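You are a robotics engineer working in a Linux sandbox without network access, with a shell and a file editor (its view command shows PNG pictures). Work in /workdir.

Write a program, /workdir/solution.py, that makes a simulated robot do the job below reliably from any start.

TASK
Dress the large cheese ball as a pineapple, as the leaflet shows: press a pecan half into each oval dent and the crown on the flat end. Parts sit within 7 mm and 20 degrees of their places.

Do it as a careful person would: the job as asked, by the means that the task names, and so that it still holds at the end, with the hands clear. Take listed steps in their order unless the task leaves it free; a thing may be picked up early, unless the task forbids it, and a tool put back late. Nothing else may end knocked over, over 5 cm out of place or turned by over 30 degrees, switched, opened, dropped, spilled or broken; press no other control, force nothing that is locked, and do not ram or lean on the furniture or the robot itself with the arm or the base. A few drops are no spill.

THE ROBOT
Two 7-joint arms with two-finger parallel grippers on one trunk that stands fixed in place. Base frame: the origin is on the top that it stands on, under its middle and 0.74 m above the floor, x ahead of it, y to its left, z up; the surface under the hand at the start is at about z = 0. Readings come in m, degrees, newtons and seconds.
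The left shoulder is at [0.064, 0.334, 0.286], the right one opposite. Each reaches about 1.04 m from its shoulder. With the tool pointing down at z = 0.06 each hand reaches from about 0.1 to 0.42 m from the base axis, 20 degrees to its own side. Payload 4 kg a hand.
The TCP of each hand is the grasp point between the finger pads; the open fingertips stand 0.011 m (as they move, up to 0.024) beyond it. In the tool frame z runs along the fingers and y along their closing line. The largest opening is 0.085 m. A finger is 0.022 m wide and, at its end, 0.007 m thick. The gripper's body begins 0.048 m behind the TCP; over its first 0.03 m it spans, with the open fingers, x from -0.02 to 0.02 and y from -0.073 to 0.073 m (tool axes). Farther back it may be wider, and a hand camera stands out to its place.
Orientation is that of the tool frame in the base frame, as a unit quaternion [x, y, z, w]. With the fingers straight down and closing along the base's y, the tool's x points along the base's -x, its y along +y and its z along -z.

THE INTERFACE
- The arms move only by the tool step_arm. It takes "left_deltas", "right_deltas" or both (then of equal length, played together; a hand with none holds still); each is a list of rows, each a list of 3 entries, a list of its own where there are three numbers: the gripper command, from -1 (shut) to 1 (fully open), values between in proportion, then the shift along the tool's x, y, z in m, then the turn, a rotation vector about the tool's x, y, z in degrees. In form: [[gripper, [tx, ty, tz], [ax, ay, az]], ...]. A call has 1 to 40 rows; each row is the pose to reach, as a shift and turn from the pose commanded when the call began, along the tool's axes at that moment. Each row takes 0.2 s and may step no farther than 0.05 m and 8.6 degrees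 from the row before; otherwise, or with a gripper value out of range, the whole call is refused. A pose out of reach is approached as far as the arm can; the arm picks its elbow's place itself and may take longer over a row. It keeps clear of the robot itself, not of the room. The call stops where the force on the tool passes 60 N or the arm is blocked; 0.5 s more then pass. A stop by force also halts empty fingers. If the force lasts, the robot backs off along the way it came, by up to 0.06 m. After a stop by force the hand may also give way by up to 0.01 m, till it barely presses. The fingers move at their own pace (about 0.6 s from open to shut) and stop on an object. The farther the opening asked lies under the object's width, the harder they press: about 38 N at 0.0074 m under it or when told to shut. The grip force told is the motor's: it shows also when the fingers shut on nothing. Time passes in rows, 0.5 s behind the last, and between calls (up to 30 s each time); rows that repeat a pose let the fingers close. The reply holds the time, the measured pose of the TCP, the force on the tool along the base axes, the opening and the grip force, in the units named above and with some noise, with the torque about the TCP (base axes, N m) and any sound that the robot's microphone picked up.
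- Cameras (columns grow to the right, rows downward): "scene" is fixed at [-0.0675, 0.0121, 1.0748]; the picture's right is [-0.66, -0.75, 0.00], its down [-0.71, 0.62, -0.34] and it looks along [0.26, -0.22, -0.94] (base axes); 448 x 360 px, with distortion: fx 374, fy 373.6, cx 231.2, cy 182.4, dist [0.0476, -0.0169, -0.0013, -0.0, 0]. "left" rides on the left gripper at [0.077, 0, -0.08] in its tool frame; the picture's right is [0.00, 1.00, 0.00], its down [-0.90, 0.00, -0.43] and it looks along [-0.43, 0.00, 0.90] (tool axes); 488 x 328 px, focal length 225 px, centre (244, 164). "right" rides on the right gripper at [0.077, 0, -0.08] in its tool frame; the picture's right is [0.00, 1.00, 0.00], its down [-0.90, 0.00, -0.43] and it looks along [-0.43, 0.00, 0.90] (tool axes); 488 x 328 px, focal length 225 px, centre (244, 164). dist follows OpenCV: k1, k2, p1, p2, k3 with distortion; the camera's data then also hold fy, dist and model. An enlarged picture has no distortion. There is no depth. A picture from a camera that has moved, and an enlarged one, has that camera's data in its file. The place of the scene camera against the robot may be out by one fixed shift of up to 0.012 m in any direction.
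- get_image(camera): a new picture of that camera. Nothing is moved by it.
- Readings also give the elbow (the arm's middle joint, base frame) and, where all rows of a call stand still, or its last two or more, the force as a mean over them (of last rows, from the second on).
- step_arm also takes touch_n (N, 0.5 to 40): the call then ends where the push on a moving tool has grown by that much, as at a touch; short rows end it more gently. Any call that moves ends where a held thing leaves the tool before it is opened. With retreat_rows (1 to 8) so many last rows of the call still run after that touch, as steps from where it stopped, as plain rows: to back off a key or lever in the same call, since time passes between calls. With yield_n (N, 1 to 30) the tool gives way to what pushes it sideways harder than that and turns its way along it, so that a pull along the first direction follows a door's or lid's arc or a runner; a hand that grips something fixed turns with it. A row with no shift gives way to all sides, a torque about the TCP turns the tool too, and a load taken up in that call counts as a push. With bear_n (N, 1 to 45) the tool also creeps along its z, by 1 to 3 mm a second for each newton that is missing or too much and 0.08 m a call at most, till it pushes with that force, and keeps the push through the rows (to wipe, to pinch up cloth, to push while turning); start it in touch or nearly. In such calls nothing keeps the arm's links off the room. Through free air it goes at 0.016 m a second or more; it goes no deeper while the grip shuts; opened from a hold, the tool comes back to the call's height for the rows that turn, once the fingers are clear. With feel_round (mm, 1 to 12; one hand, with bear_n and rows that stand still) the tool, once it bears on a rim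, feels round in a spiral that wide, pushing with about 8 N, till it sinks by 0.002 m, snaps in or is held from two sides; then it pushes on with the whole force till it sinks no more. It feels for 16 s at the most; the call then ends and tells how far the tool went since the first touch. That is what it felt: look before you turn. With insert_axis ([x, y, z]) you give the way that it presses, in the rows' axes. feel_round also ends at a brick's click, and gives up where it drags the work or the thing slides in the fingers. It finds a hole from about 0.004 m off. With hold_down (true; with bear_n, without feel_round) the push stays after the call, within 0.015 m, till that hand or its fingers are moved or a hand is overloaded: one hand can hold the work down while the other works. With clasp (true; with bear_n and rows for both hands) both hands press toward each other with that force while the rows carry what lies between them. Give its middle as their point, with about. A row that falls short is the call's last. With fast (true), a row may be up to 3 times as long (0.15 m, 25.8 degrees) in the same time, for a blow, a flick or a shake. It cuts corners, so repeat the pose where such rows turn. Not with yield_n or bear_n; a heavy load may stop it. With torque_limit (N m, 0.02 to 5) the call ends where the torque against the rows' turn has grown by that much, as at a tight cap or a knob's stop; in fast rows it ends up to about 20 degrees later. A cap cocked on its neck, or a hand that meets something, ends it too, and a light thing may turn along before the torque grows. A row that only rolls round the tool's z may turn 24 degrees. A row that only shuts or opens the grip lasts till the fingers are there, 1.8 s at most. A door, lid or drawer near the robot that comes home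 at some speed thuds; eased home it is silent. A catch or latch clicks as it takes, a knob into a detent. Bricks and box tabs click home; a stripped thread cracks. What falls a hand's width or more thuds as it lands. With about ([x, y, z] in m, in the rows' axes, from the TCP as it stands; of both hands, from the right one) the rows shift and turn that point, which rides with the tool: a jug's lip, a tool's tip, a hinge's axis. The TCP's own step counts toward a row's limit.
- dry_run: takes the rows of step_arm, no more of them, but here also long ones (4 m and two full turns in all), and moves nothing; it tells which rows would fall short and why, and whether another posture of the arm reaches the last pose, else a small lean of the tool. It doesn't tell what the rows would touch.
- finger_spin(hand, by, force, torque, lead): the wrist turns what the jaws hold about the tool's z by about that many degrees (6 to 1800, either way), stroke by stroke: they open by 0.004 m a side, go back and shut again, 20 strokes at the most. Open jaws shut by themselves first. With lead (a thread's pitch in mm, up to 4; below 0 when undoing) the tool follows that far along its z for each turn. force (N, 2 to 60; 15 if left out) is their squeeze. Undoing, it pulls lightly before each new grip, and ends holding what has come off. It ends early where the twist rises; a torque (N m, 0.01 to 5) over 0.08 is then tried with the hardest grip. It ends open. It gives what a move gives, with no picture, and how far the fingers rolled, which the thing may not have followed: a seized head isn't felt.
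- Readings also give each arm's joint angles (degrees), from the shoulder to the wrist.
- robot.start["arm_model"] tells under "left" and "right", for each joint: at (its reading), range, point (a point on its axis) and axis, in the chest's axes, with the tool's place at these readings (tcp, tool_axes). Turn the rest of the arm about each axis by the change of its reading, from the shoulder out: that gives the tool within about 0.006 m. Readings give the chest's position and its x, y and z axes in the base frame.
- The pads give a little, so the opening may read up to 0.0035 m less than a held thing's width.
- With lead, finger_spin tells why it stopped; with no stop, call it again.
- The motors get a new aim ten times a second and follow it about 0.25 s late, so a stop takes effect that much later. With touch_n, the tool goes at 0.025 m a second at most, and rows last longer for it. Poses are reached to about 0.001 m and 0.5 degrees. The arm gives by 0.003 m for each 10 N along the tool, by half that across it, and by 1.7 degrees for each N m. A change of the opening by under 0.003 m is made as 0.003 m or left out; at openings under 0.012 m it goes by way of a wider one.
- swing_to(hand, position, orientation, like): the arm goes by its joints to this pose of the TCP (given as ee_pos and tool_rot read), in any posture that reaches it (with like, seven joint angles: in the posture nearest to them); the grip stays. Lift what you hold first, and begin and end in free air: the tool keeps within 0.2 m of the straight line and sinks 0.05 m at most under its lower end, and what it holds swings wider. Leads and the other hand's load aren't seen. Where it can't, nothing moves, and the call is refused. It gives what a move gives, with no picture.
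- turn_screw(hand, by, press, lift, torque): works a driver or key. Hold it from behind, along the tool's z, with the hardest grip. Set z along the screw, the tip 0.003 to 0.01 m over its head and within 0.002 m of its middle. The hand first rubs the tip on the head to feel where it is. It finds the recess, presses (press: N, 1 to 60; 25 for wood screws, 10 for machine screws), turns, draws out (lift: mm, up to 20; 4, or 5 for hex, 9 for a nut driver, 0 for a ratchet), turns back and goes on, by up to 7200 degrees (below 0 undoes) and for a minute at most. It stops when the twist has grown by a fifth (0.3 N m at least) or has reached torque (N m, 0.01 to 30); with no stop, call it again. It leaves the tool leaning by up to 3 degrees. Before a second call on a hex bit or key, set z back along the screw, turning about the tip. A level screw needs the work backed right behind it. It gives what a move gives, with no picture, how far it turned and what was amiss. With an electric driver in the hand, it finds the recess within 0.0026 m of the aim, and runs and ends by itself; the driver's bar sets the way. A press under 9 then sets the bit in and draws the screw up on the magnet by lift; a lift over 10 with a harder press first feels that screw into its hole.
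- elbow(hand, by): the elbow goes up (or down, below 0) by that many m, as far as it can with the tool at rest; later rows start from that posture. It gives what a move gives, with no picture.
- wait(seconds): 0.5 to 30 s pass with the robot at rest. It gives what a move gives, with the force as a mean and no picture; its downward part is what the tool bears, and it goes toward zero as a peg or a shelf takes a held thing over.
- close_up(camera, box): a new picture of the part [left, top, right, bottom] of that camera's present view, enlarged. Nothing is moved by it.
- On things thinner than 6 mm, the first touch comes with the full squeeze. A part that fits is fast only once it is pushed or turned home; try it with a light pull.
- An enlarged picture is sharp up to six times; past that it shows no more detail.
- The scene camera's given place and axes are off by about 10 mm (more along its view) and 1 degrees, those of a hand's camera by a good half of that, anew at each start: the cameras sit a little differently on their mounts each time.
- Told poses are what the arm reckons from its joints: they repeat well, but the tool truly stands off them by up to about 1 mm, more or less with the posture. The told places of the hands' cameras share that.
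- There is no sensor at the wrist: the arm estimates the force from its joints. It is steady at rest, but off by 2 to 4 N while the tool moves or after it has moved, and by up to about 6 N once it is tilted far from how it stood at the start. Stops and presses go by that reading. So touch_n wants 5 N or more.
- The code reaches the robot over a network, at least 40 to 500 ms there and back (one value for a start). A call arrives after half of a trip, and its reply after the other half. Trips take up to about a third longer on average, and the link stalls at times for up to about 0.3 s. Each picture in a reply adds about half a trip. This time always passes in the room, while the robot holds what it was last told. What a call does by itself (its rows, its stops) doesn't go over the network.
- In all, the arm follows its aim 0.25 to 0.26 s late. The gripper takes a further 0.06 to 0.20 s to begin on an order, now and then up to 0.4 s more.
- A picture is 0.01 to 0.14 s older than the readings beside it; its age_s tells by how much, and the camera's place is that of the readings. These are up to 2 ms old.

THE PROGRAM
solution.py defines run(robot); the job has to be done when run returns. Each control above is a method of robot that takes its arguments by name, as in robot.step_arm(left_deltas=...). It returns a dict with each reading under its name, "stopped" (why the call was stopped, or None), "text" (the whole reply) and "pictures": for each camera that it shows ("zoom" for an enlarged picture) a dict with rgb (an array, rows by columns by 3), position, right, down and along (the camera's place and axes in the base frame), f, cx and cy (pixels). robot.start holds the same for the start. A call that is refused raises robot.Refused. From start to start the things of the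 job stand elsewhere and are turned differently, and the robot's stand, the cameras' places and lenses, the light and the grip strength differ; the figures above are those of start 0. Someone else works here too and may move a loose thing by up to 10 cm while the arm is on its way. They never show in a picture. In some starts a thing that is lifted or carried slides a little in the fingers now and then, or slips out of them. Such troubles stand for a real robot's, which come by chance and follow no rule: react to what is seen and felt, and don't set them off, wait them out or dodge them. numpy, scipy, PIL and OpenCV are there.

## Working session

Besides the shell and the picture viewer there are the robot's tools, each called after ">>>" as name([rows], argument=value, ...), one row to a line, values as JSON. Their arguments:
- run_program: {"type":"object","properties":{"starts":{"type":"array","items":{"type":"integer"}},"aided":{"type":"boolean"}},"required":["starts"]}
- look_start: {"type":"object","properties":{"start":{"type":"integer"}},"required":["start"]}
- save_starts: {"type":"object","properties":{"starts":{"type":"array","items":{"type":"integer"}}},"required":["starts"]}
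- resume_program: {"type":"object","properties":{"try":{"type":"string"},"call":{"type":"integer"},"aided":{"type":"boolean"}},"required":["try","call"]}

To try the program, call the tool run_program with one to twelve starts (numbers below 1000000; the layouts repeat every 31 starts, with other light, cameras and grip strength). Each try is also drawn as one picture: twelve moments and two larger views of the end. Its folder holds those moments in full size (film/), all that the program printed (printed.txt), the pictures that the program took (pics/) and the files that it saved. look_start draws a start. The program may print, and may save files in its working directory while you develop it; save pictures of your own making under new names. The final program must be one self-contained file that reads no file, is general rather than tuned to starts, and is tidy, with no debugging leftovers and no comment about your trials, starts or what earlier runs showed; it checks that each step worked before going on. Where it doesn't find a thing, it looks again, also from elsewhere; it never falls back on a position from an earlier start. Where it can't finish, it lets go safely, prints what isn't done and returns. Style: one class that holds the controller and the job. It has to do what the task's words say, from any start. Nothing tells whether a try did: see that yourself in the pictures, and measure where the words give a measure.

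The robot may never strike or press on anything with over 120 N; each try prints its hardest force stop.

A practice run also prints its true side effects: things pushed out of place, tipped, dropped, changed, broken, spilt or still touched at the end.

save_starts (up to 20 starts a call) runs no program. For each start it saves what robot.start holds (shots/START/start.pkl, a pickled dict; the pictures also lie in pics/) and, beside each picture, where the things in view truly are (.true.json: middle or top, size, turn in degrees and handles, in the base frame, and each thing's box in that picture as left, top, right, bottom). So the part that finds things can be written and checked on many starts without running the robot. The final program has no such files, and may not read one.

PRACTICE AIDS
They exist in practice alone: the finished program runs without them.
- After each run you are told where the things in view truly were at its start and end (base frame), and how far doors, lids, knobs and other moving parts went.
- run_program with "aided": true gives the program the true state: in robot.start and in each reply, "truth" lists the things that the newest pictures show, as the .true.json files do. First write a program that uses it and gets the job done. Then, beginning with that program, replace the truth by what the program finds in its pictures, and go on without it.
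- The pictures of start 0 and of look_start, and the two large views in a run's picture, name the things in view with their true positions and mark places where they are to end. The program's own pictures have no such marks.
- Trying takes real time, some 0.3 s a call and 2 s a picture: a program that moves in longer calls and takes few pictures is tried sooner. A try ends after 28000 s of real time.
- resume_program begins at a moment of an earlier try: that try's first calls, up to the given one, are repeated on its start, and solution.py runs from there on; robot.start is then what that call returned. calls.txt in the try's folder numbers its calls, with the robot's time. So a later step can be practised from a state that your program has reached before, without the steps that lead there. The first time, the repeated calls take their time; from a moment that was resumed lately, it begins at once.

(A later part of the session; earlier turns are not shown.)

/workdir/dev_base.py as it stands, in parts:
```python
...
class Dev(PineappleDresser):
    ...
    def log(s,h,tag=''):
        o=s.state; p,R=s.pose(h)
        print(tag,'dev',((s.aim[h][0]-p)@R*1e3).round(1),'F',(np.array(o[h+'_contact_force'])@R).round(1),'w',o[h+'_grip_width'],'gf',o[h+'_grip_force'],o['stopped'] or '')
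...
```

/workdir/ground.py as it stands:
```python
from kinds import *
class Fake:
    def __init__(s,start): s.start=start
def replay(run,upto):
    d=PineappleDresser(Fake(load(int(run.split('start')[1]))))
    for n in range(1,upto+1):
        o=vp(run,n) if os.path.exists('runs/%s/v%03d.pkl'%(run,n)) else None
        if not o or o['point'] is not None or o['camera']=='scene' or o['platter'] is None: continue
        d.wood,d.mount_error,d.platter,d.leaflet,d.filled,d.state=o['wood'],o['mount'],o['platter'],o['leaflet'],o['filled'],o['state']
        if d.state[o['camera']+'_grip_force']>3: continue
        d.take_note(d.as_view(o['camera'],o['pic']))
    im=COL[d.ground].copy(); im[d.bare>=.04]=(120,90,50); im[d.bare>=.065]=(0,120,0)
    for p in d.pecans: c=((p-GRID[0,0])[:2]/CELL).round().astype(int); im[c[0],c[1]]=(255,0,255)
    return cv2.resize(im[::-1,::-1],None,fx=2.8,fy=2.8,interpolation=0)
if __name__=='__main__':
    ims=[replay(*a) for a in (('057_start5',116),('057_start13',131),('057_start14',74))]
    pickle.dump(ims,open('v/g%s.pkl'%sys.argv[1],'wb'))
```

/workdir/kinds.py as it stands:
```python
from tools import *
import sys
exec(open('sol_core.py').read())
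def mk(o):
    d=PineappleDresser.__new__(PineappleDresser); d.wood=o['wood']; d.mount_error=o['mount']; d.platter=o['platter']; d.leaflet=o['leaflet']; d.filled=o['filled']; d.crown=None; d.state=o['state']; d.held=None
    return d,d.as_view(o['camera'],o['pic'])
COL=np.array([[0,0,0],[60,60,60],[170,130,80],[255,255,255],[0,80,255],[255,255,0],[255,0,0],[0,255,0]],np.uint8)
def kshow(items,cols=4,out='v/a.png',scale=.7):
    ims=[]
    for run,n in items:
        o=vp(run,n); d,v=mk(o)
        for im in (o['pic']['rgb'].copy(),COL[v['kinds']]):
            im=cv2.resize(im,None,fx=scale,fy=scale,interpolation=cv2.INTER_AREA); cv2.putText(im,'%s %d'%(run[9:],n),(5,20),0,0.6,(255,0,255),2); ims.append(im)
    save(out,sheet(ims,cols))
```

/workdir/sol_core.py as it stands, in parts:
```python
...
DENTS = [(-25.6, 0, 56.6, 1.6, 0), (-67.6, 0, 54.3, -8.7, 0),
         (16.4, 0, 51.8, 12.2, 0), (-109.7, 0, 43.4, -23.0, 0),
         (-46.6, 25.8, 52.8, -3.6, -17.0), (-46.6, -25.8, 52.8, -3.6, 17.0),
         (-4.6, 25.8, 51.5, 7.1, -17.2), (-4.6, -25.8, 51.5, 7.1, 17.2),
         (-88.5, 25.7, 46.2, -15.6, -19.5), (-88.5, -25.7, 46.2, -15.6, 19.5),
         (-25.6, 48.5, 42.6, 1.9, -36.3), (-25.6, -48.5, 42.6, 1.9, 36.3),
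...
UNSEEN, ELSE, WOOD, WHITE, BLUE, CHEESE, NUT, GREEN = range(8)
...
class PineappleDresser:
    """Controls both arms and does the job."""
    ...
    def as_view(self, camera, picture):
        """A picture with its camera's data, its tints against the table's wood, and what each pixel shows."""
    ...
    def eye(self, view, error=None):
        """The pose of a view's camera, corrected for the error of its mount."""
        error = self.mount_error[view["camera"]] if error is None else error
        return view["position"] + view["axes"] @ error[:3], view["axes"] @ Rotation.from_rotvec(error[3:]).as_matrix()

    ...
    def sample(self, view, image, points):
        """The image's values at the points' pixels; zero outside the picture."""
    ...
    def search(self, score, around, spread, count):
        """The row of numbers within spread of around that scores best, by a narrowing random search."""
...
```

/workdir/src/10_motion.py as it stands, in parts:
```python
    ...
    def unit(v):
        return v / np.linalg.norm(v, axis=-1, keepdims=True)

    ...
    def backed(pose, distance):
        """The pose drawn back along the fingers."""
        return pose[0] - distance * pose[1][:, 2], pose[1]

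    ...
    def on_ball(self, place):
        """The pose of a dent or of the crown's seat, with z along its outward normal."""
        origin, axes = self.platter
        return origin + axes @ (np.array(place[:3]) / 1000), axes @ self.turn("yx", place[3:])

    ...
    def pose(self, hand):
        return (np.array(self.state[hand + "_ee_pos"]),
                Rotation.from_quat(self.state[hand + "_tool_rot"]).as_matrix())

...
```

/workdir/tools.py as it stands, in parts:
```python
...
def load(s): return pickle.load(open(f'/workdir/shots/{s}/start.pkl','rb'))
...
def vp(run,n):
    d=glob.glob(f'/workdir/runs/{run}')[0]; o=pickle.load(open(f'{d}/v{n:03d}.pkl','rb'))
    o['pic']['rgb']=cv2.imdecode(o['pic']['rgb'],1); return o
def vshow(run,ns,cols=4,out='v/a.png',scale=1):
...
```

```bash
cd /workdir; for s in 18 24 23 10 15 17 20 27 28; do echo "== $s"; grep -hE "MON dropped|MON end" runs/066_start$s/log.txt | cut -c1-230; done; cat tools.py | head -40
```

```text
== 18
[143 c74 p29] MON dropped [11 13]  | [-29. -60.  40.] yaw 0 tilt 35 | [-67. -82.  15.] yaw -8 tilt 151
[420 c231 p65] MON end  | [-25. -52.  46.] yaw 0 tilt 35 | [-68. -53.  42.] yaw -6 tilt 39
[493 c272 p78] MON dropped [10 12]  | [-69.  82.  15.] yaw 8 tilt 151 | [-25. -52.  46.] yaw 0 tilt 35 | [-29.  62.  38.] yaw -1 tilt 35 | [-68. -53.  42.] yaw -6 tilt 39
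[781 c443 p118] MON end  | [-69.  52.  42.] yaw 5 tilt 39 | [-25. -52.  46.] yaw 0 tilt 35 | [-25.  52.  45.] yaw -1 tilt 35 | [-68. -53.  42.] yaw -6 tilt 39
== 24
[164 c83 p35] MON dropped [10 12]  | [-31.  62.  39.] yaw 0 tilt 35 | [-65.  62.  35.] yaw 3 tilt 39
[396 c216 p70] MON end  | [-26.  53.  45.] yaw -1 tilt 35 | [-69.  53.  42.] yaw 6 tilt 39
[503 c272 p89] MON dropped [11 13]  | [-26.  53.  45.] yaw -1 tilt 35 | [-69.  53.  42.] yaw 6 tilt 39 | [-65. -63.  35.] yaw -3 tilt 39 | [-29. -61.  39.] yaw 0 tilt 35
[692 c383 p117] MON end  | [-25.  52.  45.] yaw -1 tilt 35 | [-69.  52.  42.] yaw 6 tilt 39 | [-67. -52.  42.] yaw -6 tilt 39 | [-25. -53.  45.] yaw 1 tilt 35
== 23
[136 c71 p29] MON dropped [10 12]  | [-30.  63.  38.] yaw -1 tilt 35 | [-66.  60.  37.] yaw 6 tilt 39
[313 c183 p59] MON end  | [-27.  54.  45.] yaw -1 tilt 35 | [-68.  54.  42.] yaw 6 tilt 39
[398 c232 p75] MON dropped [11 13]  | [-66. -62.  35.] yaw -6 tilt 39 | [-27.  54.  45.] yaw -1 tilt 35 | [-32. -62.  38.] yaw 2 tilt 35 | [-68.  54.  42.] yaw 6 tilt 39
[552 c337 p102] MON end  | [-68. -52.  42.] yaw -5 tilt 39 | [-27.  54.  45.] yaw -1 tilt 35 | [-26. -53.  45.] yaw 1 tilt 35 | [-68.  53.  42.] yaw 6 tilt 39
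== 10
[203 c93 p29] MON dropped [10 12]  | [-19.  89.  16.] yaw -26 tilt 153 | [-65.  78.  17.] yaw 12 tilt 90
[626 c346 p86] MON end  | [-27.  52.  46.] yaw 0 tilt 35 | [-68.  53.  42.] yaw 6 tilt 39
== 15
[124 c77 p31] MON dropped [10 12]  | [-27.  65.  37.] yaw -3 tilt 35 | [-61.  83.  15.] yaw 2 tilt 153
[346 c236 p72] MON end  | [-26.  53.  45.] yaw 0 tilt 35 | [-69.  52.  42.] yaw 6 tilt 39
[429 c289 p89] MON dropped [11 13]  | [-26.  53.  45.] yaw 0 tilt 35 | [-67. -83.  15.] yaw -5 tilt 149 | [-29. -63.  38.] yaw 1 tilt 35 | [-69.  52.  42.] yaw 6 tilt 39
[679 c462 p130] MON end  | [-26.  53.  45.] yaw 0 tilt 35 | [-68. -53.  42.] yaw -5 tilt 39 | [-25. -52.  45.] yaw 1 tilt 35 | [-69.  52.  42.] yaw 6 tilt 39
== 17
[122 c69 p29] MON dropped [11 13]  | [-68. -83.  15.] yaw -3 tilt 150 | [-31. -63.  38.] yaw 1 tilt 35
[371 c238 p70] MON end  | [-68. -53.  42.] yaw -6 tilt 39 | [-25. -53.  45.] yaw 0 tilt 35
[448 c286 p86] MON dropped [10 12]  | [-68. -53.  42.] yaw -6 tilt 39 | [-67.  61.  35.] yaw 6 tilt 39 | [-29.  61.  39.] yaw 0 tilt 35 | [-25. -53.  45.] yaw 0 tilt 35
[580 c391 p114] MON end  | [-68. -52.  42.] yaw -6 tilt 39 | [-67.  53.  42.] yaw 5 tilt 39 | [-25.  53.  45.] yaw -1 tilt 35 | [-25. -52.  45.] yaw 0 tilt 35
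== 20
[133 c71 p29] MON dropped [10 12]  | [-24.  79.  13.] yaw -3 tilt 179 | [-69.  81.  15.] yaw 10 tilt 152
[580 c312 p79] MON end  | [-26.  52.  45.] yaw -1 tilt 35 | [-70.  52.  42.] yaw 6 tilt 39
== 27
[137 c85 p31] MON dropped [11 13]  | [-65. -82.  15.] yaw -8 tilt 155 | [-27. -61.  40.] yaw 1 tilt 35
[394 c254 p70] MON end  | [-69. -53.  42.] yaw -6 tilt 39 | [-25. -53.  46.] yaw 0 tilt 35
[565 c356 p98] MON dropped [10 12]  | [-69. -53.  42.] yaw -6 tilt 39 | [-30.  61.  40.] yaw -1 tilt 35 | [-60.  82.  15.] yaw 23 tilt 156 | [-25. -53.  46.] yaw 0 tilt 35
[978 c639 p149] MON end  | [-69. -52.  42.] yaw -6 tilt 39 | [-25.  53.  45.] yaw -1 tilt 35 | [-93.  77.  15.] yaw 6 tilt 152 | [-23. -87.  15.] yaw -2 tilt 150
== 28
[227 c117 p38] MON dropped [11 13]  | [-31. -64.  38.] yaw 0 tilt 35 | [-69. -82.  15.] yaw -6 tilt 150
[480 c262 p74] MON end  | [-26. -52.  45.] yaw 0 tilt 35 | [-68. -53.  42.] yaw -6 tilt 39
[681 c361 p103] MON dropped [10 12]  | [-30.  84.  15.] yaw 22 tilt 157 | [-26. -52.  45.] yaw 0 tilt 35 | [-68. -53.  42.] yaw -6 tilt 39 | [-70.  81.  15.] yaw 3 tilt 152
[808 c424 p122] MON end  | [-26. -52.  45.] yaw 0 tilt 35 | [-68. -53.  42.] yaw -6 tilt 39
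import pickle, json, numpy as np, cv2
def load(s): return pickle.load(open(f'/workdir/shots/{s}/start.pkl','rb'))
def truth(s):
    out=[]
    for c in ('scene','left','right'):
        for t in json.load(open(f'/workdir/shots/{s}/pics/000_{c}.true.json'))['things']:
            if not any(o['name']==t['name'] and o['centre']==t['centre'] for o in out): out.append(t)
    return out
def save(name,rgb): cv2.imwrite(name,cv2.cvtColor(rgb,cv2.COLOR_RGB2BGR))
def sheet(ims,cols):
    h=max(i.shape[0] for i in ims); w=max(i.shape[1] for i in ims)
    rows=(len(ims)+cols-1)//cols
    o=np.zeros((rows*h,cols*w,3),np.uint8)
    for k,i in enumerate(ims): o[k//cols*h:k//cols*h+i.shape[0],k%cols*w:k%cols*w+i.shape[1]]=i
    return o
import os,glob
def rd(run,n):
    d=glob.glob(f'/workdir/runs/{run:03d}_*')[0] if isinstance(run,int) else run
    return pickle.load(open(f'{d}/{n}.pkl','rb'))[0]
def show(run,names,cols=3,out='v/a.png',scale=1):
    ims=[]
    for n in names:
        try: im=rd(run,n)['rgb'].copy()
        except FileNotFoundError: continue
        if scale!=1: im=cv2.resize(im,None,fx=scale,fy=scale,interpolation=cv2.INTER_CUBIC)
        cv2.putText(im,n,(5,20),0,0.6,(255,0,0),2); ims.append(im)
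    save(out,sheet(ims,cols))
class Plot:
    def __init__(s,xr,yr,w=800,h=800,step=(.1,.1)):
        s.xr,s.yr,s.w,s.h=xr,yr,w,h; s.im=np.full((h,w,3),255,np.uint8)
        for x in np.arange(np.ceil(xr[0]/step[0])*step[0],xr[1],step[0]):
            u=s.px(x,0)[0]; cv2.line(s.im,(u,0),(u,h),(225,225,225)); cv2.putText(s.im,'%g'%round(x,3),(u-10,h-4),0,.35,(0,0,0))
        for y in np.arange(np.ceil(yr[0]/step[1])*step[1],yr[1],step[1]):
            v=s.px(0,y)[1]; cv2.line(s.im,(0,v),(w,v),(225,225,225)); cv2.putText(s.im,'%g'%round(y,3),(2,v),0,.35,(0,0,0))
    def px(s,x,y): return int((x-s.xr[0])/(s.xr[1]-s.xr[0])*s.w),int((s.yr[1]-y)/(s.yr[1]-s.yr[0])*s.h)
    def dot(s,x,y,c,r=2): cv2.circle(s.im,s.px(x,y),r,c,-1)
    def line(s,xs,ys,c): cv2.polylines(s.im,[np.array([s.px(x,y) for x,y in zip(xs,ys)])],False,c,1)
def vp(run,n):
    d=glob.glob(f'/workdir/runs/{run}')[0]; o=pickle.load(open(f'{d}/v{n:03d}.pkl','rb'))
    o['pic']['rgb']=cv2.imdecode(o['pic']['rgb'],1); return o
```

```bash
cd /workdir; f(){ awk -v a=$2 -v b=$3 '/^\[/{t=substr($1,2)+0} t>=a&&t<=b' runs/066_start$1/log.txt | grep -vE "match|park|lifted|  fit |\] fit|   at |look_further|=== dent|locate|put_down|inspect" | cut -c1-190; }; echo 22; f 22 230 810 | head -34; echo 27; f 27 565 980 | head -40
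```

```text
22
[230 c122 p51]    -> [ 0.2192 -0.08    0.0044] yaw 45 tilt 0 flat True mis 0.23 [1, 1] true ([0.218, -0.081, 0.005], 46.0, 0)
[230 c122 p51] take right cost 0.0 gap 0.0060 w 0.0181 tilt 0 clear 0.060 
[253 c134 p53]    press right True lean 0 F0 3.8 8.8:0.0
[275 c147 p55]    lay_in 10 None [-4.7  1.7] [-0.8  4.2] w 0.0105
Setback: the fingers closed on nothing.
recover dev [0.3 0.2 0.5] F [-1.3 -0.1 -1.3] w 0.0105 gf 0.3 
[302 c165 p65]    -> [ 0.4411 -0.2016  0.0492] yaw -88 tilt 9 flat False mis 0.55 [1, 1, 1] true ([0.441, -0.201, 0.049], -90.0, 11)
[302 c165 p65] take right cost 1.4 gap 0.0060 w 0.0306 tilt 22 clear 0.027 
[340 c185 p69]    -> [ 0.2151 -0.0371  0.0044] yaw 39 tilt 0 flat True mis 0.25 [1, 1] true ([0.215, -0.038, 0.005], 39.0, 0)
[340 c185 p69] take right cost 0.0 gap 0.0060 w 0.0181 tilt 0 clear 0.056 
[364 c198 p71]    press right True lean 0 F0 2.6 8.9:0.0
[367 c201 p73]    lay_in 10 True [-2.7  3.7] [-1.3  4.1] w 0.0211
[372 c205 p74]    in 10 True err [-0.7  3.2  0. ] yaw 6 mis 0.75 gr 1.000 TRUE err [1. 2. 6.] yaw 0 tilt -18
[378 c208 p74]    press right True lean 0 F0 6.5 7.4:-1.3 7.1:1.3
[383 c212 p75]    in 10 True err [0.4 1.  0. ] yaw 9 mis 0.46 gr 1.000 TRUE err [ 2. -0.  5.] yaw 7 tilt -27
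[461 c244 p83]    route right 4 8.3s [ 65.  29. -43.  85.   9.  70.  73.] [ 143.  -17. -101.  109.  -12.   59.  -31.]
Setback: no loose pecan is seen.
recover dev [ 0.1  0.3 -0.4] F [ 0.6 -0.4 -1.3] w 0.0299 gf 0.0 
Setback: no loose pecan is seen.
recover dev [-0.3  0.9 -0.3] F [ 1.6 -0.8 -0.4] w 0.0299 gf 0.1 
[809 c390 p127] EPISODE [10 12] {10} 655
[809 c393 p130] MON end  | [-30.  62.  39.] yaw 0 tilt 35 | [-23.  53.  50.] yaw 6 tilt 9
[809 c393 p130] === crown 0
27
[565 c356 p98] MON dropped [10 12]  | [-69. -53.  42.] yaw -6 tilt 39 | [-30.  61.  40.] yaw -1 tilt 35 | [-60.  82.  15.] yaw 23 tilt 156 | [-25. -53.  46.] yaw 0 tilt 35
recover dev [-0.4 -0.6 -0.2] F [ 0.8 -0.6 -0. ] w 0.0323 gf 0.0 
[582 c370 p107]    -> [ 0.4533 -0.2029  0.0394] yaw -98 tilt 36 flat True mis 0.22 [1, 1] true ([0.453, -0.203, 0.04], 82.0, 35)
[582 c370 p107] take right cost 0.0 gap 0.0060 w 0.0181 tilt 36 clear 0.005 
[610 c389 p109]    press right True lean 0 F0 1.4 3.6:0.0 2.3:0.4 2.4:0.3 1.2:0.1 -0.3:-0.3 -0.2:-0.3 -0.4:2.8
[612 c392 p111]    lay_in 10 True [1.4 2.5] [1.2 2.7] w 0.02
[616 c396 p112]    in 10 True err [-0.1  2.7  0. ] yaw -0 mis 0.18 gr 1.000 TRUE err [-1.  2.  0.] yaw 0 tilt -1
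[631 c406 p112]    press right True lean 0 F0 0.9 2.1:1.1 1.2:0.8 1.3:0.8 0.3:1.7 0.3:1.4 0.2:3.8 0.2:5.5
[636 c410 p113]    in 10 True err [-0.1  2.7  0. ] yaw -0 mis 0.19 gr 1.000 TRUE err [-1.  2.  0.] yaw 0 tilt -1
[646 c417 p116]    -> [ 0.4781 -0.176   0.0138] yaw -74 tilt 159 flat False mis 0.18 [0, 0] true ([0.478, -0.176, 0.015], -74.0, 156)
[646 c417 p116] take right cost 1.8 gap 0.0060 w 0.0306 tilt 0 clear 0.022 
[678 c437 p120]    -> [0.1801 0.0039 0.0044] yaw 1 tilt 180 flat True mis 0.26 [0, 0] true ([0.18, 0.004, 0.005], 1.0, 180)
[678 c437 p120] take right cost 0.0 gap 0.0060 w 0.0181 tilt 0 clear 0.019 
[712 c455 p124]    -> [ 0.3002 -0.0404  0.0044] yaw 135 tilt 180 flat True mis 0.28 [0, 0] true ([0.3, -0.04, 0.005], -45.0, 180)
[712 c455 p124] take right cost 4.3 gap 0.0060 w 0.0181 tilt 65 clear 0.008 
[757 c478 p128]    -> [ 0.4875 -0.6123  0.0045] yaw 47 tilt 0 flat True mis 0.24 [1, 1] true ([0.488, -0.612, 0.005], 47.0, 0)
[757 c478 p128] take right cost 0.0 gap 0.0060 w 0.0181 tilt 5 clear 0.040 
[791 c500 p130]    press right True lean 5 F0 0.9 3.6:0.1 2.4:0.4 1.6:0.6 1.6:0.6 0.1:1.6 0.0:2.3 -0.0:4.4
[798 c506 p132]    lay_in 12 False [0.5 1.4] [-0.4  3.4] w 0.016
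[812 c516 p132]    press right True lean 5 F0 0.2 2.4:1.3 1.8:0.6 1.1:0.8 0.4:1.0 -0.4:2.3 -0.4:2.3 -0.4:4.3
[819 c522 p134]    lay_in 12 False [-0.2  2. ] [-1.9  3.1] w 0.016
[834 c532 p134]    press right True lean 5 F0 0.8 2.6:0.7 1.5:0.6 0.9:-0.2 0.0:0.3 -0.4:0.3 -0.9:0.0 -1.0:2.4
[841 c538 p136]    lay_in 12 False [-1.6  1.4] [-3.3  2.7] w 0.0163
[858 c550 p136]    press right True lean 5 F0 0.8 1.0:0.1 0.0:0.1 -0.1:-0.1 -1.5:1.2 -1.3:1.2 -1.3:3.6 -1.4:6.3
[866 c556 p138]    lay_in 12 False [-3.4  1.1] [-4.3  2.9] w 0.0163
[883 c568 p138]    press right True lean 5 F0 0.4 1.2:0.3 0.2:1.7 0.2:1.7 -1.4:0.4 -1.4:0.5 -2.2:1.2 -2.3:4.7
[890 c574 p140]    lay_in 12 False [-4.3  0.8] [-7.1  2.5] w 0.0163
[907 c586 p140]    press right True lean 5 F0 1.0 0.8:-1.1 -0.0:-0.8 -0.5:1.4 -1.3:-0.7 -2.2:-0.8 -2.5:1.9 -2.5:3.3
[915 c592 p142]    lay_in 12 False [-7.1  0.9] [-9.4  1.9] w 0.0163
[930 c603 p142]    press right True lean 5 F0 -0.0 1.5:0.1 1.4:0.1 -0.0:1.2 -0.4:1.3 -1.4:1.1 -2.2:1.8 -2.3:6.1
[938 c609 p144]    lay_in 12 False [-10.   -0.2] [-11.8   1.7] w 0.0163
[955 c621 p144]    press right True lean 5 F0 0.8 0.8:-0.6 0.0:0.5 -1.1:0.8 -1.6:0.7 -2.5:-0.0 -2.5:0.1 -2.5:5.0
[975 c634 p146]    lay_in 12 None [-10.9  -0.3] [-13.4   1.4] w 0.0096
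Setback: the fingers closed on nothing.
recover dev [ 0.1 -2.2  0.4] F [ 0.5 -1.3 -0.2] w 0.0096 gf 0.1 
[978 c636 p146] EPISODE [10 12] {10, 11, 13} 413
[978 c639 p149] MON end  | [-69. -52.  42.] yaw -6 tilt 39 | [-25.  53.  45.] yaw -1 tilt 35 | [-93.  77.  15.] yaw 6 tilt 152 | [-23. -87.  15.] yaw -2 tilt 150
[978 c639 p149] === crown 0
```

```bash
cd /workdir; cat > lay.py <<'EOF'
import glob,re,collections,sys
C=collections.defaultdict(collections.Counter)
for f in [x for r in sys.argv[1:] for x in glob.glob('runs/%s_*/log.txt'%r)]:
    k=0; fresh=0
    for l in open(f):
        m=re.search(r'lay_in (\d+) (\w+)',l)
        if m:
            C[(int(m[1])>=10,k)][m[2]]+=1
            k=k+1 if m[2]=='False' else 0
        elif ' take ' in l: k=0
for key in sorted(C): print(key,dict(C[key]))
EOF
python3 lay.py 057 059 060 064 066 | head -24;  f(){ awk -v a=$2 -v b=$3 '/^\[/{t=substr($1,2)+0} t>=a&&t<=b' runs/066_start$1/log.txt | grep -vE "match|park|lifted|  fit |\] fit|   at |look_further|=== dent|locate|put_down|inspect|=== crown" | cut -c1-190; }; echo 24; f 24 1107 1400; echo 20;  f 20 1074 1400
```

```text
(False, 0) {'True': 143, 'False': 9, 'None': 1}
(False, 1) {'True': 8, 'False': 1}
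(False, 2) {'True': 1}
(True, 0) {'False': 20, 'True': 145, 'None': 6}
(True, 1) {'True': 14, 'False': 6}
(True, 2) {'False': 2, 'None': 2, 'True': 2}
(True, 3) {'False': 2}
(True, 4) {'True': 1, 'False': 1}
(True, 5) {'False': 1}
(True, 6) {'False': 1}
(True, 7) {'None': 1}
24
[1107 c589 p175]    crown error 0.6 TRUE (array([-1.,  0., 48.]), 60)
[1107 c589 p175] CROWNED True 9 228
[1107 c592 p178] MON crown  | [-25.  52.  45.] yaw 0 tilt 35 | [-69.  52.  42.] yaw 6 tilt 39 | [-67. -52.  42.] yaw -5 tilt 39 | [-25. -52.  45.] yaw 1 tilt 35
[1121 c599 p182]    -> [ 0.3717 -0.327   0.0572] yaw -93 tilt 58 flat False mis 2.33 [1, 1, 0] true ([0.372, -0.319, 0.051], -1.0, 60)
[1121 c599 p182] SHIFT crown
[1121 c599 p182] take right cost 0.3 gap 0.0120 w 0.0540 tilt 43 clear 0.020 15
[1163 c618 p186]    -> [ 0.1434 -0.0799  0.0595] yaw -149 tilt 0 flat True mis 1.48 [1, 1] true ([0.142, -0.08, 0.05], -86.0, 0)
[1163 c618 p186]    crown error inf TRUE (array([-111., -246., -145.]), 0)
[1163 c618 p186]    crown error inf TRUE (array([-111., -246., -145.]), 0)
[1163 c618 p186] take right cost 0.3 gap 0.0120 w 0.0540 tilt 15 clear 0.020 15
[1197 c633 p188] MISSED on purpose
[1209 c640 p192]    -> [ 0.3688 -0.3488  0.0348] yaw -95 tilt 90 flat False mis 1.96 [1, 1, 1] true ([0.37, -0.339, 0.035], -4.0, 91)
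[1209 c640 p192]    crown error inf TRUE (array([23., -1., 57.]), 91)
[1209 c640 p192]    crown error inf TRUE (array([23., -1., 57.]), 91)
[1209 c640 p192] SHIFT crown
[1209 c640 p192] take right cost 1.0 gap 0.0120 w 0.0540 tilt 45 clear 0.020 45
[1253 c660 p196]    -> [ 0.2232 -0.0389  0.0589] yaw -172 tilt 0 flat True mis 1.93 [1, 1] true ([0.22, -0.039, 0.05], -133.0, 0)
[1253 c660 p196]    crown error inf TRUE (array([-134., -171., -186.]), 0)
[1253 c660 p196]    crown error inf TRUE (array([-134., -171., -186.]), 0)
[1253 c660 p196] take right cost 0.0 gap 0.0120 w 0.0540 tilt 0 clear 0.020 0
Setback: it slipped out of the fingers.
recover dev [0. 0. 0.] F [ 0.3 -0.2 -0.2] w 0.0508 gf 2.3 stopped in row 2 (right hand): the held thing left the tool; the commanded pose is now the measured one
   SOUND ['heard: thud']
Setback: its shape is not seen clearly.
recover dev [ 0.8 -0.2 -0.8] F [-2.1 -0.9 -0.5] w 0.05 gf 0.0 
[1370 c717 p216] CROWNED False 9 263
[1370 c720 p219] MON crown  | [-27.  53.  45.] yaw 0 tilt 35 | [-69.  52.  42.] yaw 6 tilt 39 | [-67. -52.  42.] yaw -5 tilt 39 | [-25. -52.  45.] yaw 1 tilt 35
[1370 c720 p219] end real 1241.2501468658447 cpu 83.051312239
20
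[1074 c572 p150]    crown error 1.0 TRUE (array([-0.,  0., 48.]), 60)
[1074 c572 p150] CROWNED True 9 234
[1074 c575 p153] MON crown  | [-26.  52.  45.] yaw -1 tilt 35 | [-70.  52.  42.] yaw 6 tilt 39
[1090 c582 p157]    -> [ 0.3362 -0.2705  0.0548] yaw -91 tilt 61 flat False mis 1.67 [1, 1, 1] true ([0.336, -0.26, 0.051], -152.0, 60)
[1090 c582 p157] SHIFT crown
[1090 c582 p157] take right cost 0.0 gap 0.0120 w 0.0540 tilt 61 clear 0.020 0
[1128 c600 p161]    -> [ 0.1414 -0.0816  0.0595] yaw -125 tilt 0 flat True mis 1.66 [1, 1] true ([0.14, -0.081, 0.05], 39.0, 0)
[1128 c600 p161]    crown error inf TRUE (array([ -90., -193., -110.]), 0)
[1128 c600 p161]    crown error inf TRUE (array([ -90., -193., -110.]), 0)
[1128 c600 p161] take right cost 0.3 gap 0.0120 w 0.0540 tilt 15 clear 0.020 15
[1163 c616 p163] MISSED on purpose
[1174 c623 p167]    -> [ 0.3366 -0.2902  0.0341] yaw -89 tilt 93 flat False mis 1.32 [1, 0, 1] true ([0.336, -0.28, 0.035], -179.0, 92)
[1174 c623 p167]    crown error inf TRUE (array([24., -0., 58.]), 92)
[1174 c623 p167]    crown error inf TRUE (array([24., -0., 58.]), 92)
[1174 c623 p167] SHIFT crown
[1174 c623 p167] take right cost 1.0 gap 0.0120 w 0.0540 tilt 48 clear 0.014 45
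[1217 c643 p171]    -> [ 0.1795 -0.002   0.0599] yaw -126 tilt 0 flat True mis 1.62 [1, 1] true ([0.178, -0.001, 0.05], 13.0, 0)
[1217 c643 p171]    crown error inf TRUE (array([-130., -153., -179.]), 0)
[1217 c643 p171]    crown error inf TRUE (array([-130., -153., -179.]), 0)
[1217 c643 p171] take right cost 0.0 gap 0.0120 w 0.0540 tilt 0 clear 0.020 0
[1268 c670 p173]    press right True lean 0 F0 -2.1 1.3:1.0 1.2:1.0 -0.2:1.5 -0.2:1.5 -0.2:3.5 -0.2:3.4 -0.5:6.1
[1286 c680 p177]    -> [ 0.3469 -0.2902  0.033 ] yaw -88 tilt 96 flat False mis 1.80 [1, 0, 1] true ([0.347, -0.279, 0.036], -174.0, 94)
[1286 c680 p177]    crown error inf TRUE (array([22., 11., 57.]), 94)
[1286 c680 p177]    crown error inf TRUE (array([22., 11., 57.]), 94)
[1286 c680 p177] SHIFT crown
[1286 c680 p177] take right cost 1.2 gap 0.0120 w 0.0540 tilt 36 clear 0.020 60
[1337 c702 p181]    -> [ 0.1333 -0.1293  0.0609] yaw -50 tilt 0 flat True mis 1.58 [1, 1] true ([0.132, -0.128, 0.05], 22.0, 0)
[1337 c702 p181]    crown error inf TRUE (array([ -67., -201.,  -70.]), 0)
[1337 c702 p181]    crown error inf TRUE (array([ -67., -201.,  -70.]), 0)
[1337 c702 p181] take right cost 0.6 gap 0.0120 w 0.0540 tilt 30 clear 0.020 30
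[1385 c727 p183]    press right True lean 30 F0 1.8 2.2:-0.8 1.0:-1.2 1.0:0.4 0.9:2.3 0.6:2.4 0.3:2.8 -0.7:3.1
[1392 c730 p183] CROWNED False 9 318
[1392 c733 p186] MON crown  | [-26.  52.  45.] yaw -1 tilt 35 | [-69.  52.  42.] yaw 6 tilt 39
[1392 c733 p186] end real 1252.5035681724548 cpu 99.746333415
```

```bash
cd /workdir; cat > cst.py <<'EOF'
import glob,re,sys
for f in sorted(x for r in sys.argv[1:] for x in glob.glob('runs/%s_*/log.txt'%r)):
    out=[]; on=False; last=None
    for l in open(f):
        if '=== crown' in l: on=True
        if '=== firm' in l or '=== dent' in l: on=False
        if not on: continue
        if 'SHIFT' in l: out.append('S')
        m=re.search(r' take (\w)\w+ cost.* (\d+)\s*$',l)
        if m and 'w 0.054' in l: out.append('t%s'%m[2])
        if 'MISSED' in l: out.append('miss')
        if ' press ' in l: out.append('P')
        m=re.search(r'crown error (\S+) TRUE (.*)',l)
        if m and l[:12]!=last:
            last=l[:12]; n=re.findall(r'-?\d+',m[2])
            e='<%s>'%n[-1] if m[1]=='inf' else '[%s:%s]'%(m[1],','.join(n[:2]+n[-1:]))
            if out and out[-1][0]=='[' and e[0]=='[': out[-1]=e
            else: out.append(e)
        if l.startswith('Setback'): out.append('!'+l[9:25].replace(' ','_'))
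        if 'MON crown' in l: out.append('|%d|'%len(re.findall(r' 4[2-6]\.\]',l)))
    print(f.split('/')[1][4:],' '.join(out))
EOF
python3 cst.py 066
```

```text
start10 <0> t15 miss <91> S t60 <0> t30 P [1.0:-1,-2,60] |2| S t15 <0> t30 miss <91> S t60 <0> t30 P [2.0:-1,-2,60] |2| S t15 <0> t30 !the_right_hand_d <0> t30 miss <93> S t30 <0> t30 P <96> S t60 <0> t0 P [1.3:-1,1,60] |0|
start15 <0> t0 miss <91> S t45 <0> t30 P [0.4:-0,-2,60] |4| S t0 <0> t30 miss <89> S t45 <0> t30 P [2.1:-0,1,60] |4| S t0 <0> t30 !it_slipped_out_o <0> t15 miss <79> S t30 <0> t45 P [1.3:1,-0,60] |4|
start16 <0> t0 miss <78> S t45 <0> t0 P [1.7:-0,-0,60] |1| S t15 <0> t15 miss <91> S t60 <0> t0 P [1.6:-2,1,60] |1| S t15 <0> t15 miss <92> S t60 <0> t15 P [3.3:-0,-0,60] |1|
start17 <0> t0 miss <79> S t30 <0> t0 P [2.8:-2,-0,60] |4| S t0 <0> t0 miss <94> S t45 <0> t15 P [1.9:-2,-0,60] |4| S t0 <0> t15 !the_right_hand_d <0> t15 miss <98> S t60 <0> t15 P [1.1:-0,-2,60] |4|
start18 <0> t0 miss <79> S t30 <0> t45 P [2.9:-2,-0,60] |4| S t15 <0> t30 miss <92> S t60 <0> t45 P [0.8:] |4|
start20 <0> t15 miss <91> S t45 <0> t0 !it_is_not_under_ !its_shape_is_not <92> S t60 <0> t0 P [1.2:-1,0,60] |2| S t15 <0> t15 miss <92> S t60 <0> t0 P [1.0:-0,0,60] |2| S t0 <0> t15 miss <92> S t45 <0> t0 P <94> S t60 <0> t30 P |2|
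start22 <0> t0 miss <93> S t60 <0> t0 P [1.7:1,-1,60] |0| S t15 <0> t30 !the_right_hand_d <0> t15 miss <91> S t60 <0> t30 P <98> S t60 <0> t0 P [0.9:-0,-2,60] |0|
start23 <0> t0 miss <78> S t45 <0> t30 P [2.0:0,1,60] |3| S t15 <0> t30 miss <78> S t45 <0> t30 P [1.7:-0,1,60] |3| S t15 <0> t30 miss <94> S t60 <0> t0 P [0.4:1,-1,60] |3|
start24 <0> t15 miss <93> S t60 <0> t15 P [1.1:-1,0,60] |4| S t15 <0> t0 miss <78> S t30 <0> t15 P [0.6:-1,0,60] |4| S t15 <0> t15 miss <91> S t45 <0> t0 !it_slipped_out_o !its_shape_is_not |4|
start27 <0> t0 miss <94> S t45 !it_slipped_out_o <78> S t45 <0> t30 P [2.4:-0,-1,60] |2|
start28 <0> t30 miss <96> S t60 <0> t30 P [1.1:0,1,60] |2| S t30 <0> t30 miss <93> S t60 <0> t30 P [2.4:2,3,60] |2|
start29 <0> t0 miss <97> S t45 <0> t30 P [0.1:-1,-0,60] |2| S t0 <0> t0 miss <89> S t30 <0> t30 P <93> S t45 <0> t15 P [1.0:-1,-0,60] |2|
```

```bash
cd /workdir; cat > blk.py <<'EOF'
from trough import *
import sys
rows=[]
for f in sorted(x for r in sys.argv[1:] for x in glob.glob('runs/%s_*/log.txt'%r)):
    run=f.split('/')[1]; L=open(f).read().split('\n'); d=None; seen=set()
    for i,l in enumerate(L[:-1]):
        m=re.search(r'lay_in (\d+) (\w+)',L[i+1])
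        if ' press ' in l and m:
            n=int(re.search(r' p(\d+)\]',l)[1]); idx=int(m[1]); h=float(l.split()[-1].split(':')[0])
            try: o=vp(run,n)
            except FileNotFoundError: continue
            if o['point'] is not None: continue
            if d is None: d=PineappleDresser(Fake(load(int(run.split('start')[1]) if int(run.split('start')[1])<51 else 0)))
            d.wood,d.mount_error,d.platter,d.leaflet,d.filled,d.state=o['wood'],o['mount'],o['platter'],o['leaflet'],o['filled'],o['state']
            v=d.as_view(o['camera'],o['pic']); eye=d.eye(v)[0]; held=d.backed(d.pose(o['camera']),-.021)[0]
            mid,axes=d.on_ball(DENTS[idx])
            P=mid+np.mgrid[-.012:.013:.003,-.012:.013:.003,.004:1].reshape(3,-1).T@axes.T
            ok=np.linalg.norm(np.cross(d.unit(P-eye),held-eye),axis=1)>.018
            k=d.sample(v,v['kinds'],P[ok])
            rows.append((run,n,idx,h,ok.sum(),(k==NUT).sum(),m[2]))
A=np.array([r[3:6] for r in rows]); print(len(A),'visible',np.percentile(A[:,1],[0,5,50]),'height',np.percentile(A[:,0],[0,1,50,95,97]))
for r in rows:
    if r[5]>0 or r[3]>2.5: print(r)
EOF
python3 blk.py 057 060 066 2>&1 | tail -40; grep -h -B1 "   in " runs/06[046]_*/log.txt | grep " press " | awk '{split($NF,a,":"); print int(a[1]+10.5)-10}' | sort -n | uniq -c | tr '\n' ' '
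```

```text
234 visible [35.  53.3 74. ] height [-2.6   -2.4    0.2    1.4    3.145]
('057_start9', 189, 12, 8.2, np.int64(58), np.int64(14), 'None')
('060_start22', 175, 13, 3.1, np.int64(64), np.int64(0), 'True')
('066_start16', 56, 11, 8.6, np.int64(78), np.int64(26), 'None')
('066_start22', 53, 10, 8.8, np.int64(73), np.int64(20), 'None')
('066_start22', 71, 10, 8.9, np.int64(73), np.int64(20), 'True')
('066_start29', 97, 11, 8.3, np.int64(71), np.int64(21), 'None')
('066_start29', 116, 11, 8.7, np.int64(71), np.int64(21), 'None')
('066_start29', 129, 11, 7.6, np.int64(73), np.int64(48), 'False')
     17 -1     340 0     343 1       4 2       1 7 
```

```bash
cd /workdir; tail -22 runs/066_start24/log.txt | cut -c1-150 | head -19; grep -A8 "not under" runs/066_start20/log.txt | cut -c1-170; grep -B6 "not under" runs/066_start20/log.txt | cut -c1-170; grep -n "def vshow" -A12 tools.py
```

```text
[1283 c676 p201] look_further True 10
[1289 c679 p202] look_further True 10
[1299 c683 p203] look_further True 10
[1299 c683 p203] park right
[1305 c686 p204] look_further True 10
[1310 c689 p205] look_further True 10
[1314 c691 p206] look_further True 10
[1319 c694 p207] look_further True 10
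[1326 c697 p208] look_further True 10
[1326 c697 p208] park left
[1334 c701 p209] look_further True 10
[1338 c703 p210] look_further True 10
[1344 c706 p211] look_further True 9
   SOUND ['heard: thud']
[1357 c710 p212] look_further True 9
[1357 c710 p212] look_further False 9
[1357 c711 p213] inspect crown [ 0.492 -0.337  0.06 ] hints 9
Setback: its shape is not seen clearly.
recover dev [ 0.8 -0.2 -0.8] F [-2.1 -0.9 -0.5] w 0.05 gf 0.0 
Setback: it is not under the hand.
recover dev [-0.3  0.1  0.4] F [2.3 1.7 4.8] w 0.0773 gf 0.1 
[695 c366 p93] === crown 3
[695 c366 p93] inspect crown [ 0.631 -0.614  0.06 ] hints 11
Setback: its shape is not seen clearly.
recover dev [0.  0.3 0.1] F [ 2.2 -1.8  1.9] w 0.0773 gf 0.0 
[707 c374 p97] === crown 4
[707 c374 p97] inspect crown [ 0.631 -0.614  0.06 ] hints 11
[719 c381 p101]    -> [ 0.6162 -0.6061  0.0292] yaw 178 tilt 90 flat False mis 1.56 [1, 1, 0] true ([0.627, -0.607, 0.027], 89.0, 92)
[677 c357 p89] === crown 2
[677 c357 p89] inspect crown [ 0.54 -0.6   0.06] hints 12
[686 c363 p92]    -> [ 0.5414 -0.6084  0.0603] yaw -18 tilt 0 flat True mis 1.56 [1, 1] true ([0.542, -0.607, 0.05], 101.0, 0)
[686 c363 p92]    crown error inf TRUE (array([176., 200., 351.]), 0)
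[686 c363 p92]    crown error inf TRUE (array([176., 200., 351.]), 0)
[686 c363 p92] take right cost 0.0 gap 0.0120 w 0.0540 tilt 0 clear 0.020 0
Setback: it is not under the hand.
41:def vshow(run,ns,cols=4,out='v/a.png',scale=1):
42-    ims=[]
43-    for n in ns:
44-        try: im=vp(run,n)['pic']['rgb'].copy()
45-        except FileNotFoundError: continue
46-        if scale!=1: im=cv2.resize(im,None,fx=scale,fy=scale,interpolation=cv2.INTER_AREA)
47-        cv2.putText(im,str(n),(5,20),0,0.6,(255,0,0),2); ims.append(im)
48-    save(out,sheet(ims,cols))
```

```bash
cd /workdir; python3 - <<'EOF'
from tools import *
vshow('066_start20',[90,91,92,93],4,'v/a.png',.7); a=cv2.imread('v/a.png')
vshow('066_start24',[199,211,212,214],4,'v/b.png',.7); b=cv2.imread('v/b.png')
w=min(a.shape[1],b.shape[1]); cv2.imwrite('v/a.png',np.r_[a[:,:w],b[:,:w]])
for n in (90,91,92,93,94):
    o=vp('066_start20',n); print(n,o['call'],o['state']['right_ee_pos'],o['state']['right_joint angles'],[ (t['centre'],t['tilt']) for t in o['truth'] if 'crown' in t['name']])
EOF
sed -n 363,368p runs/066_start20/calls.txt | cut -c1-200
```

```text
90 359 [0.5398, -0.5399, 0.207] [-6.5, 31.6, 17.8, 84.7, 1.1, 60.7, -69.0] [([0.542, -0.607, 0.05], 0)]
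91 360 [0.5398, -0.5399, 0.207] [-6.5, 31.6, 17.8, 84.7, 1.1, 60.7, -69.0] [([0.542, -0.607, 0.05], 0)]
92 363 [0.4659, -0.6542, 0.1926] [-52.4, 37.3, 17.4, 95.9, -59.8, 71.3, -50.0] [([0.542, -0.607, 0.05], 0)]
93 366 [0.5418, -0.6088, 0.1587] [-17.5, 42.0, 23.4, 75.3, -16.6, 66.6, -50.5] [([0.627, -0.607, 0.027], 92)]
94 368 [0.6015, -0.561, 0.207] [-8.8, 36.9, 19.2, 75.3, -5.6, 60.6, -34.0] [([0.627, -0.607, 0.027], 92)]
363 687.1 s close_up
364 691.8 s step_arm
365 695.0 s swing_to
366 695.2 s get_image
367 697.3 s swing_to
368 697.6 s get_image
```

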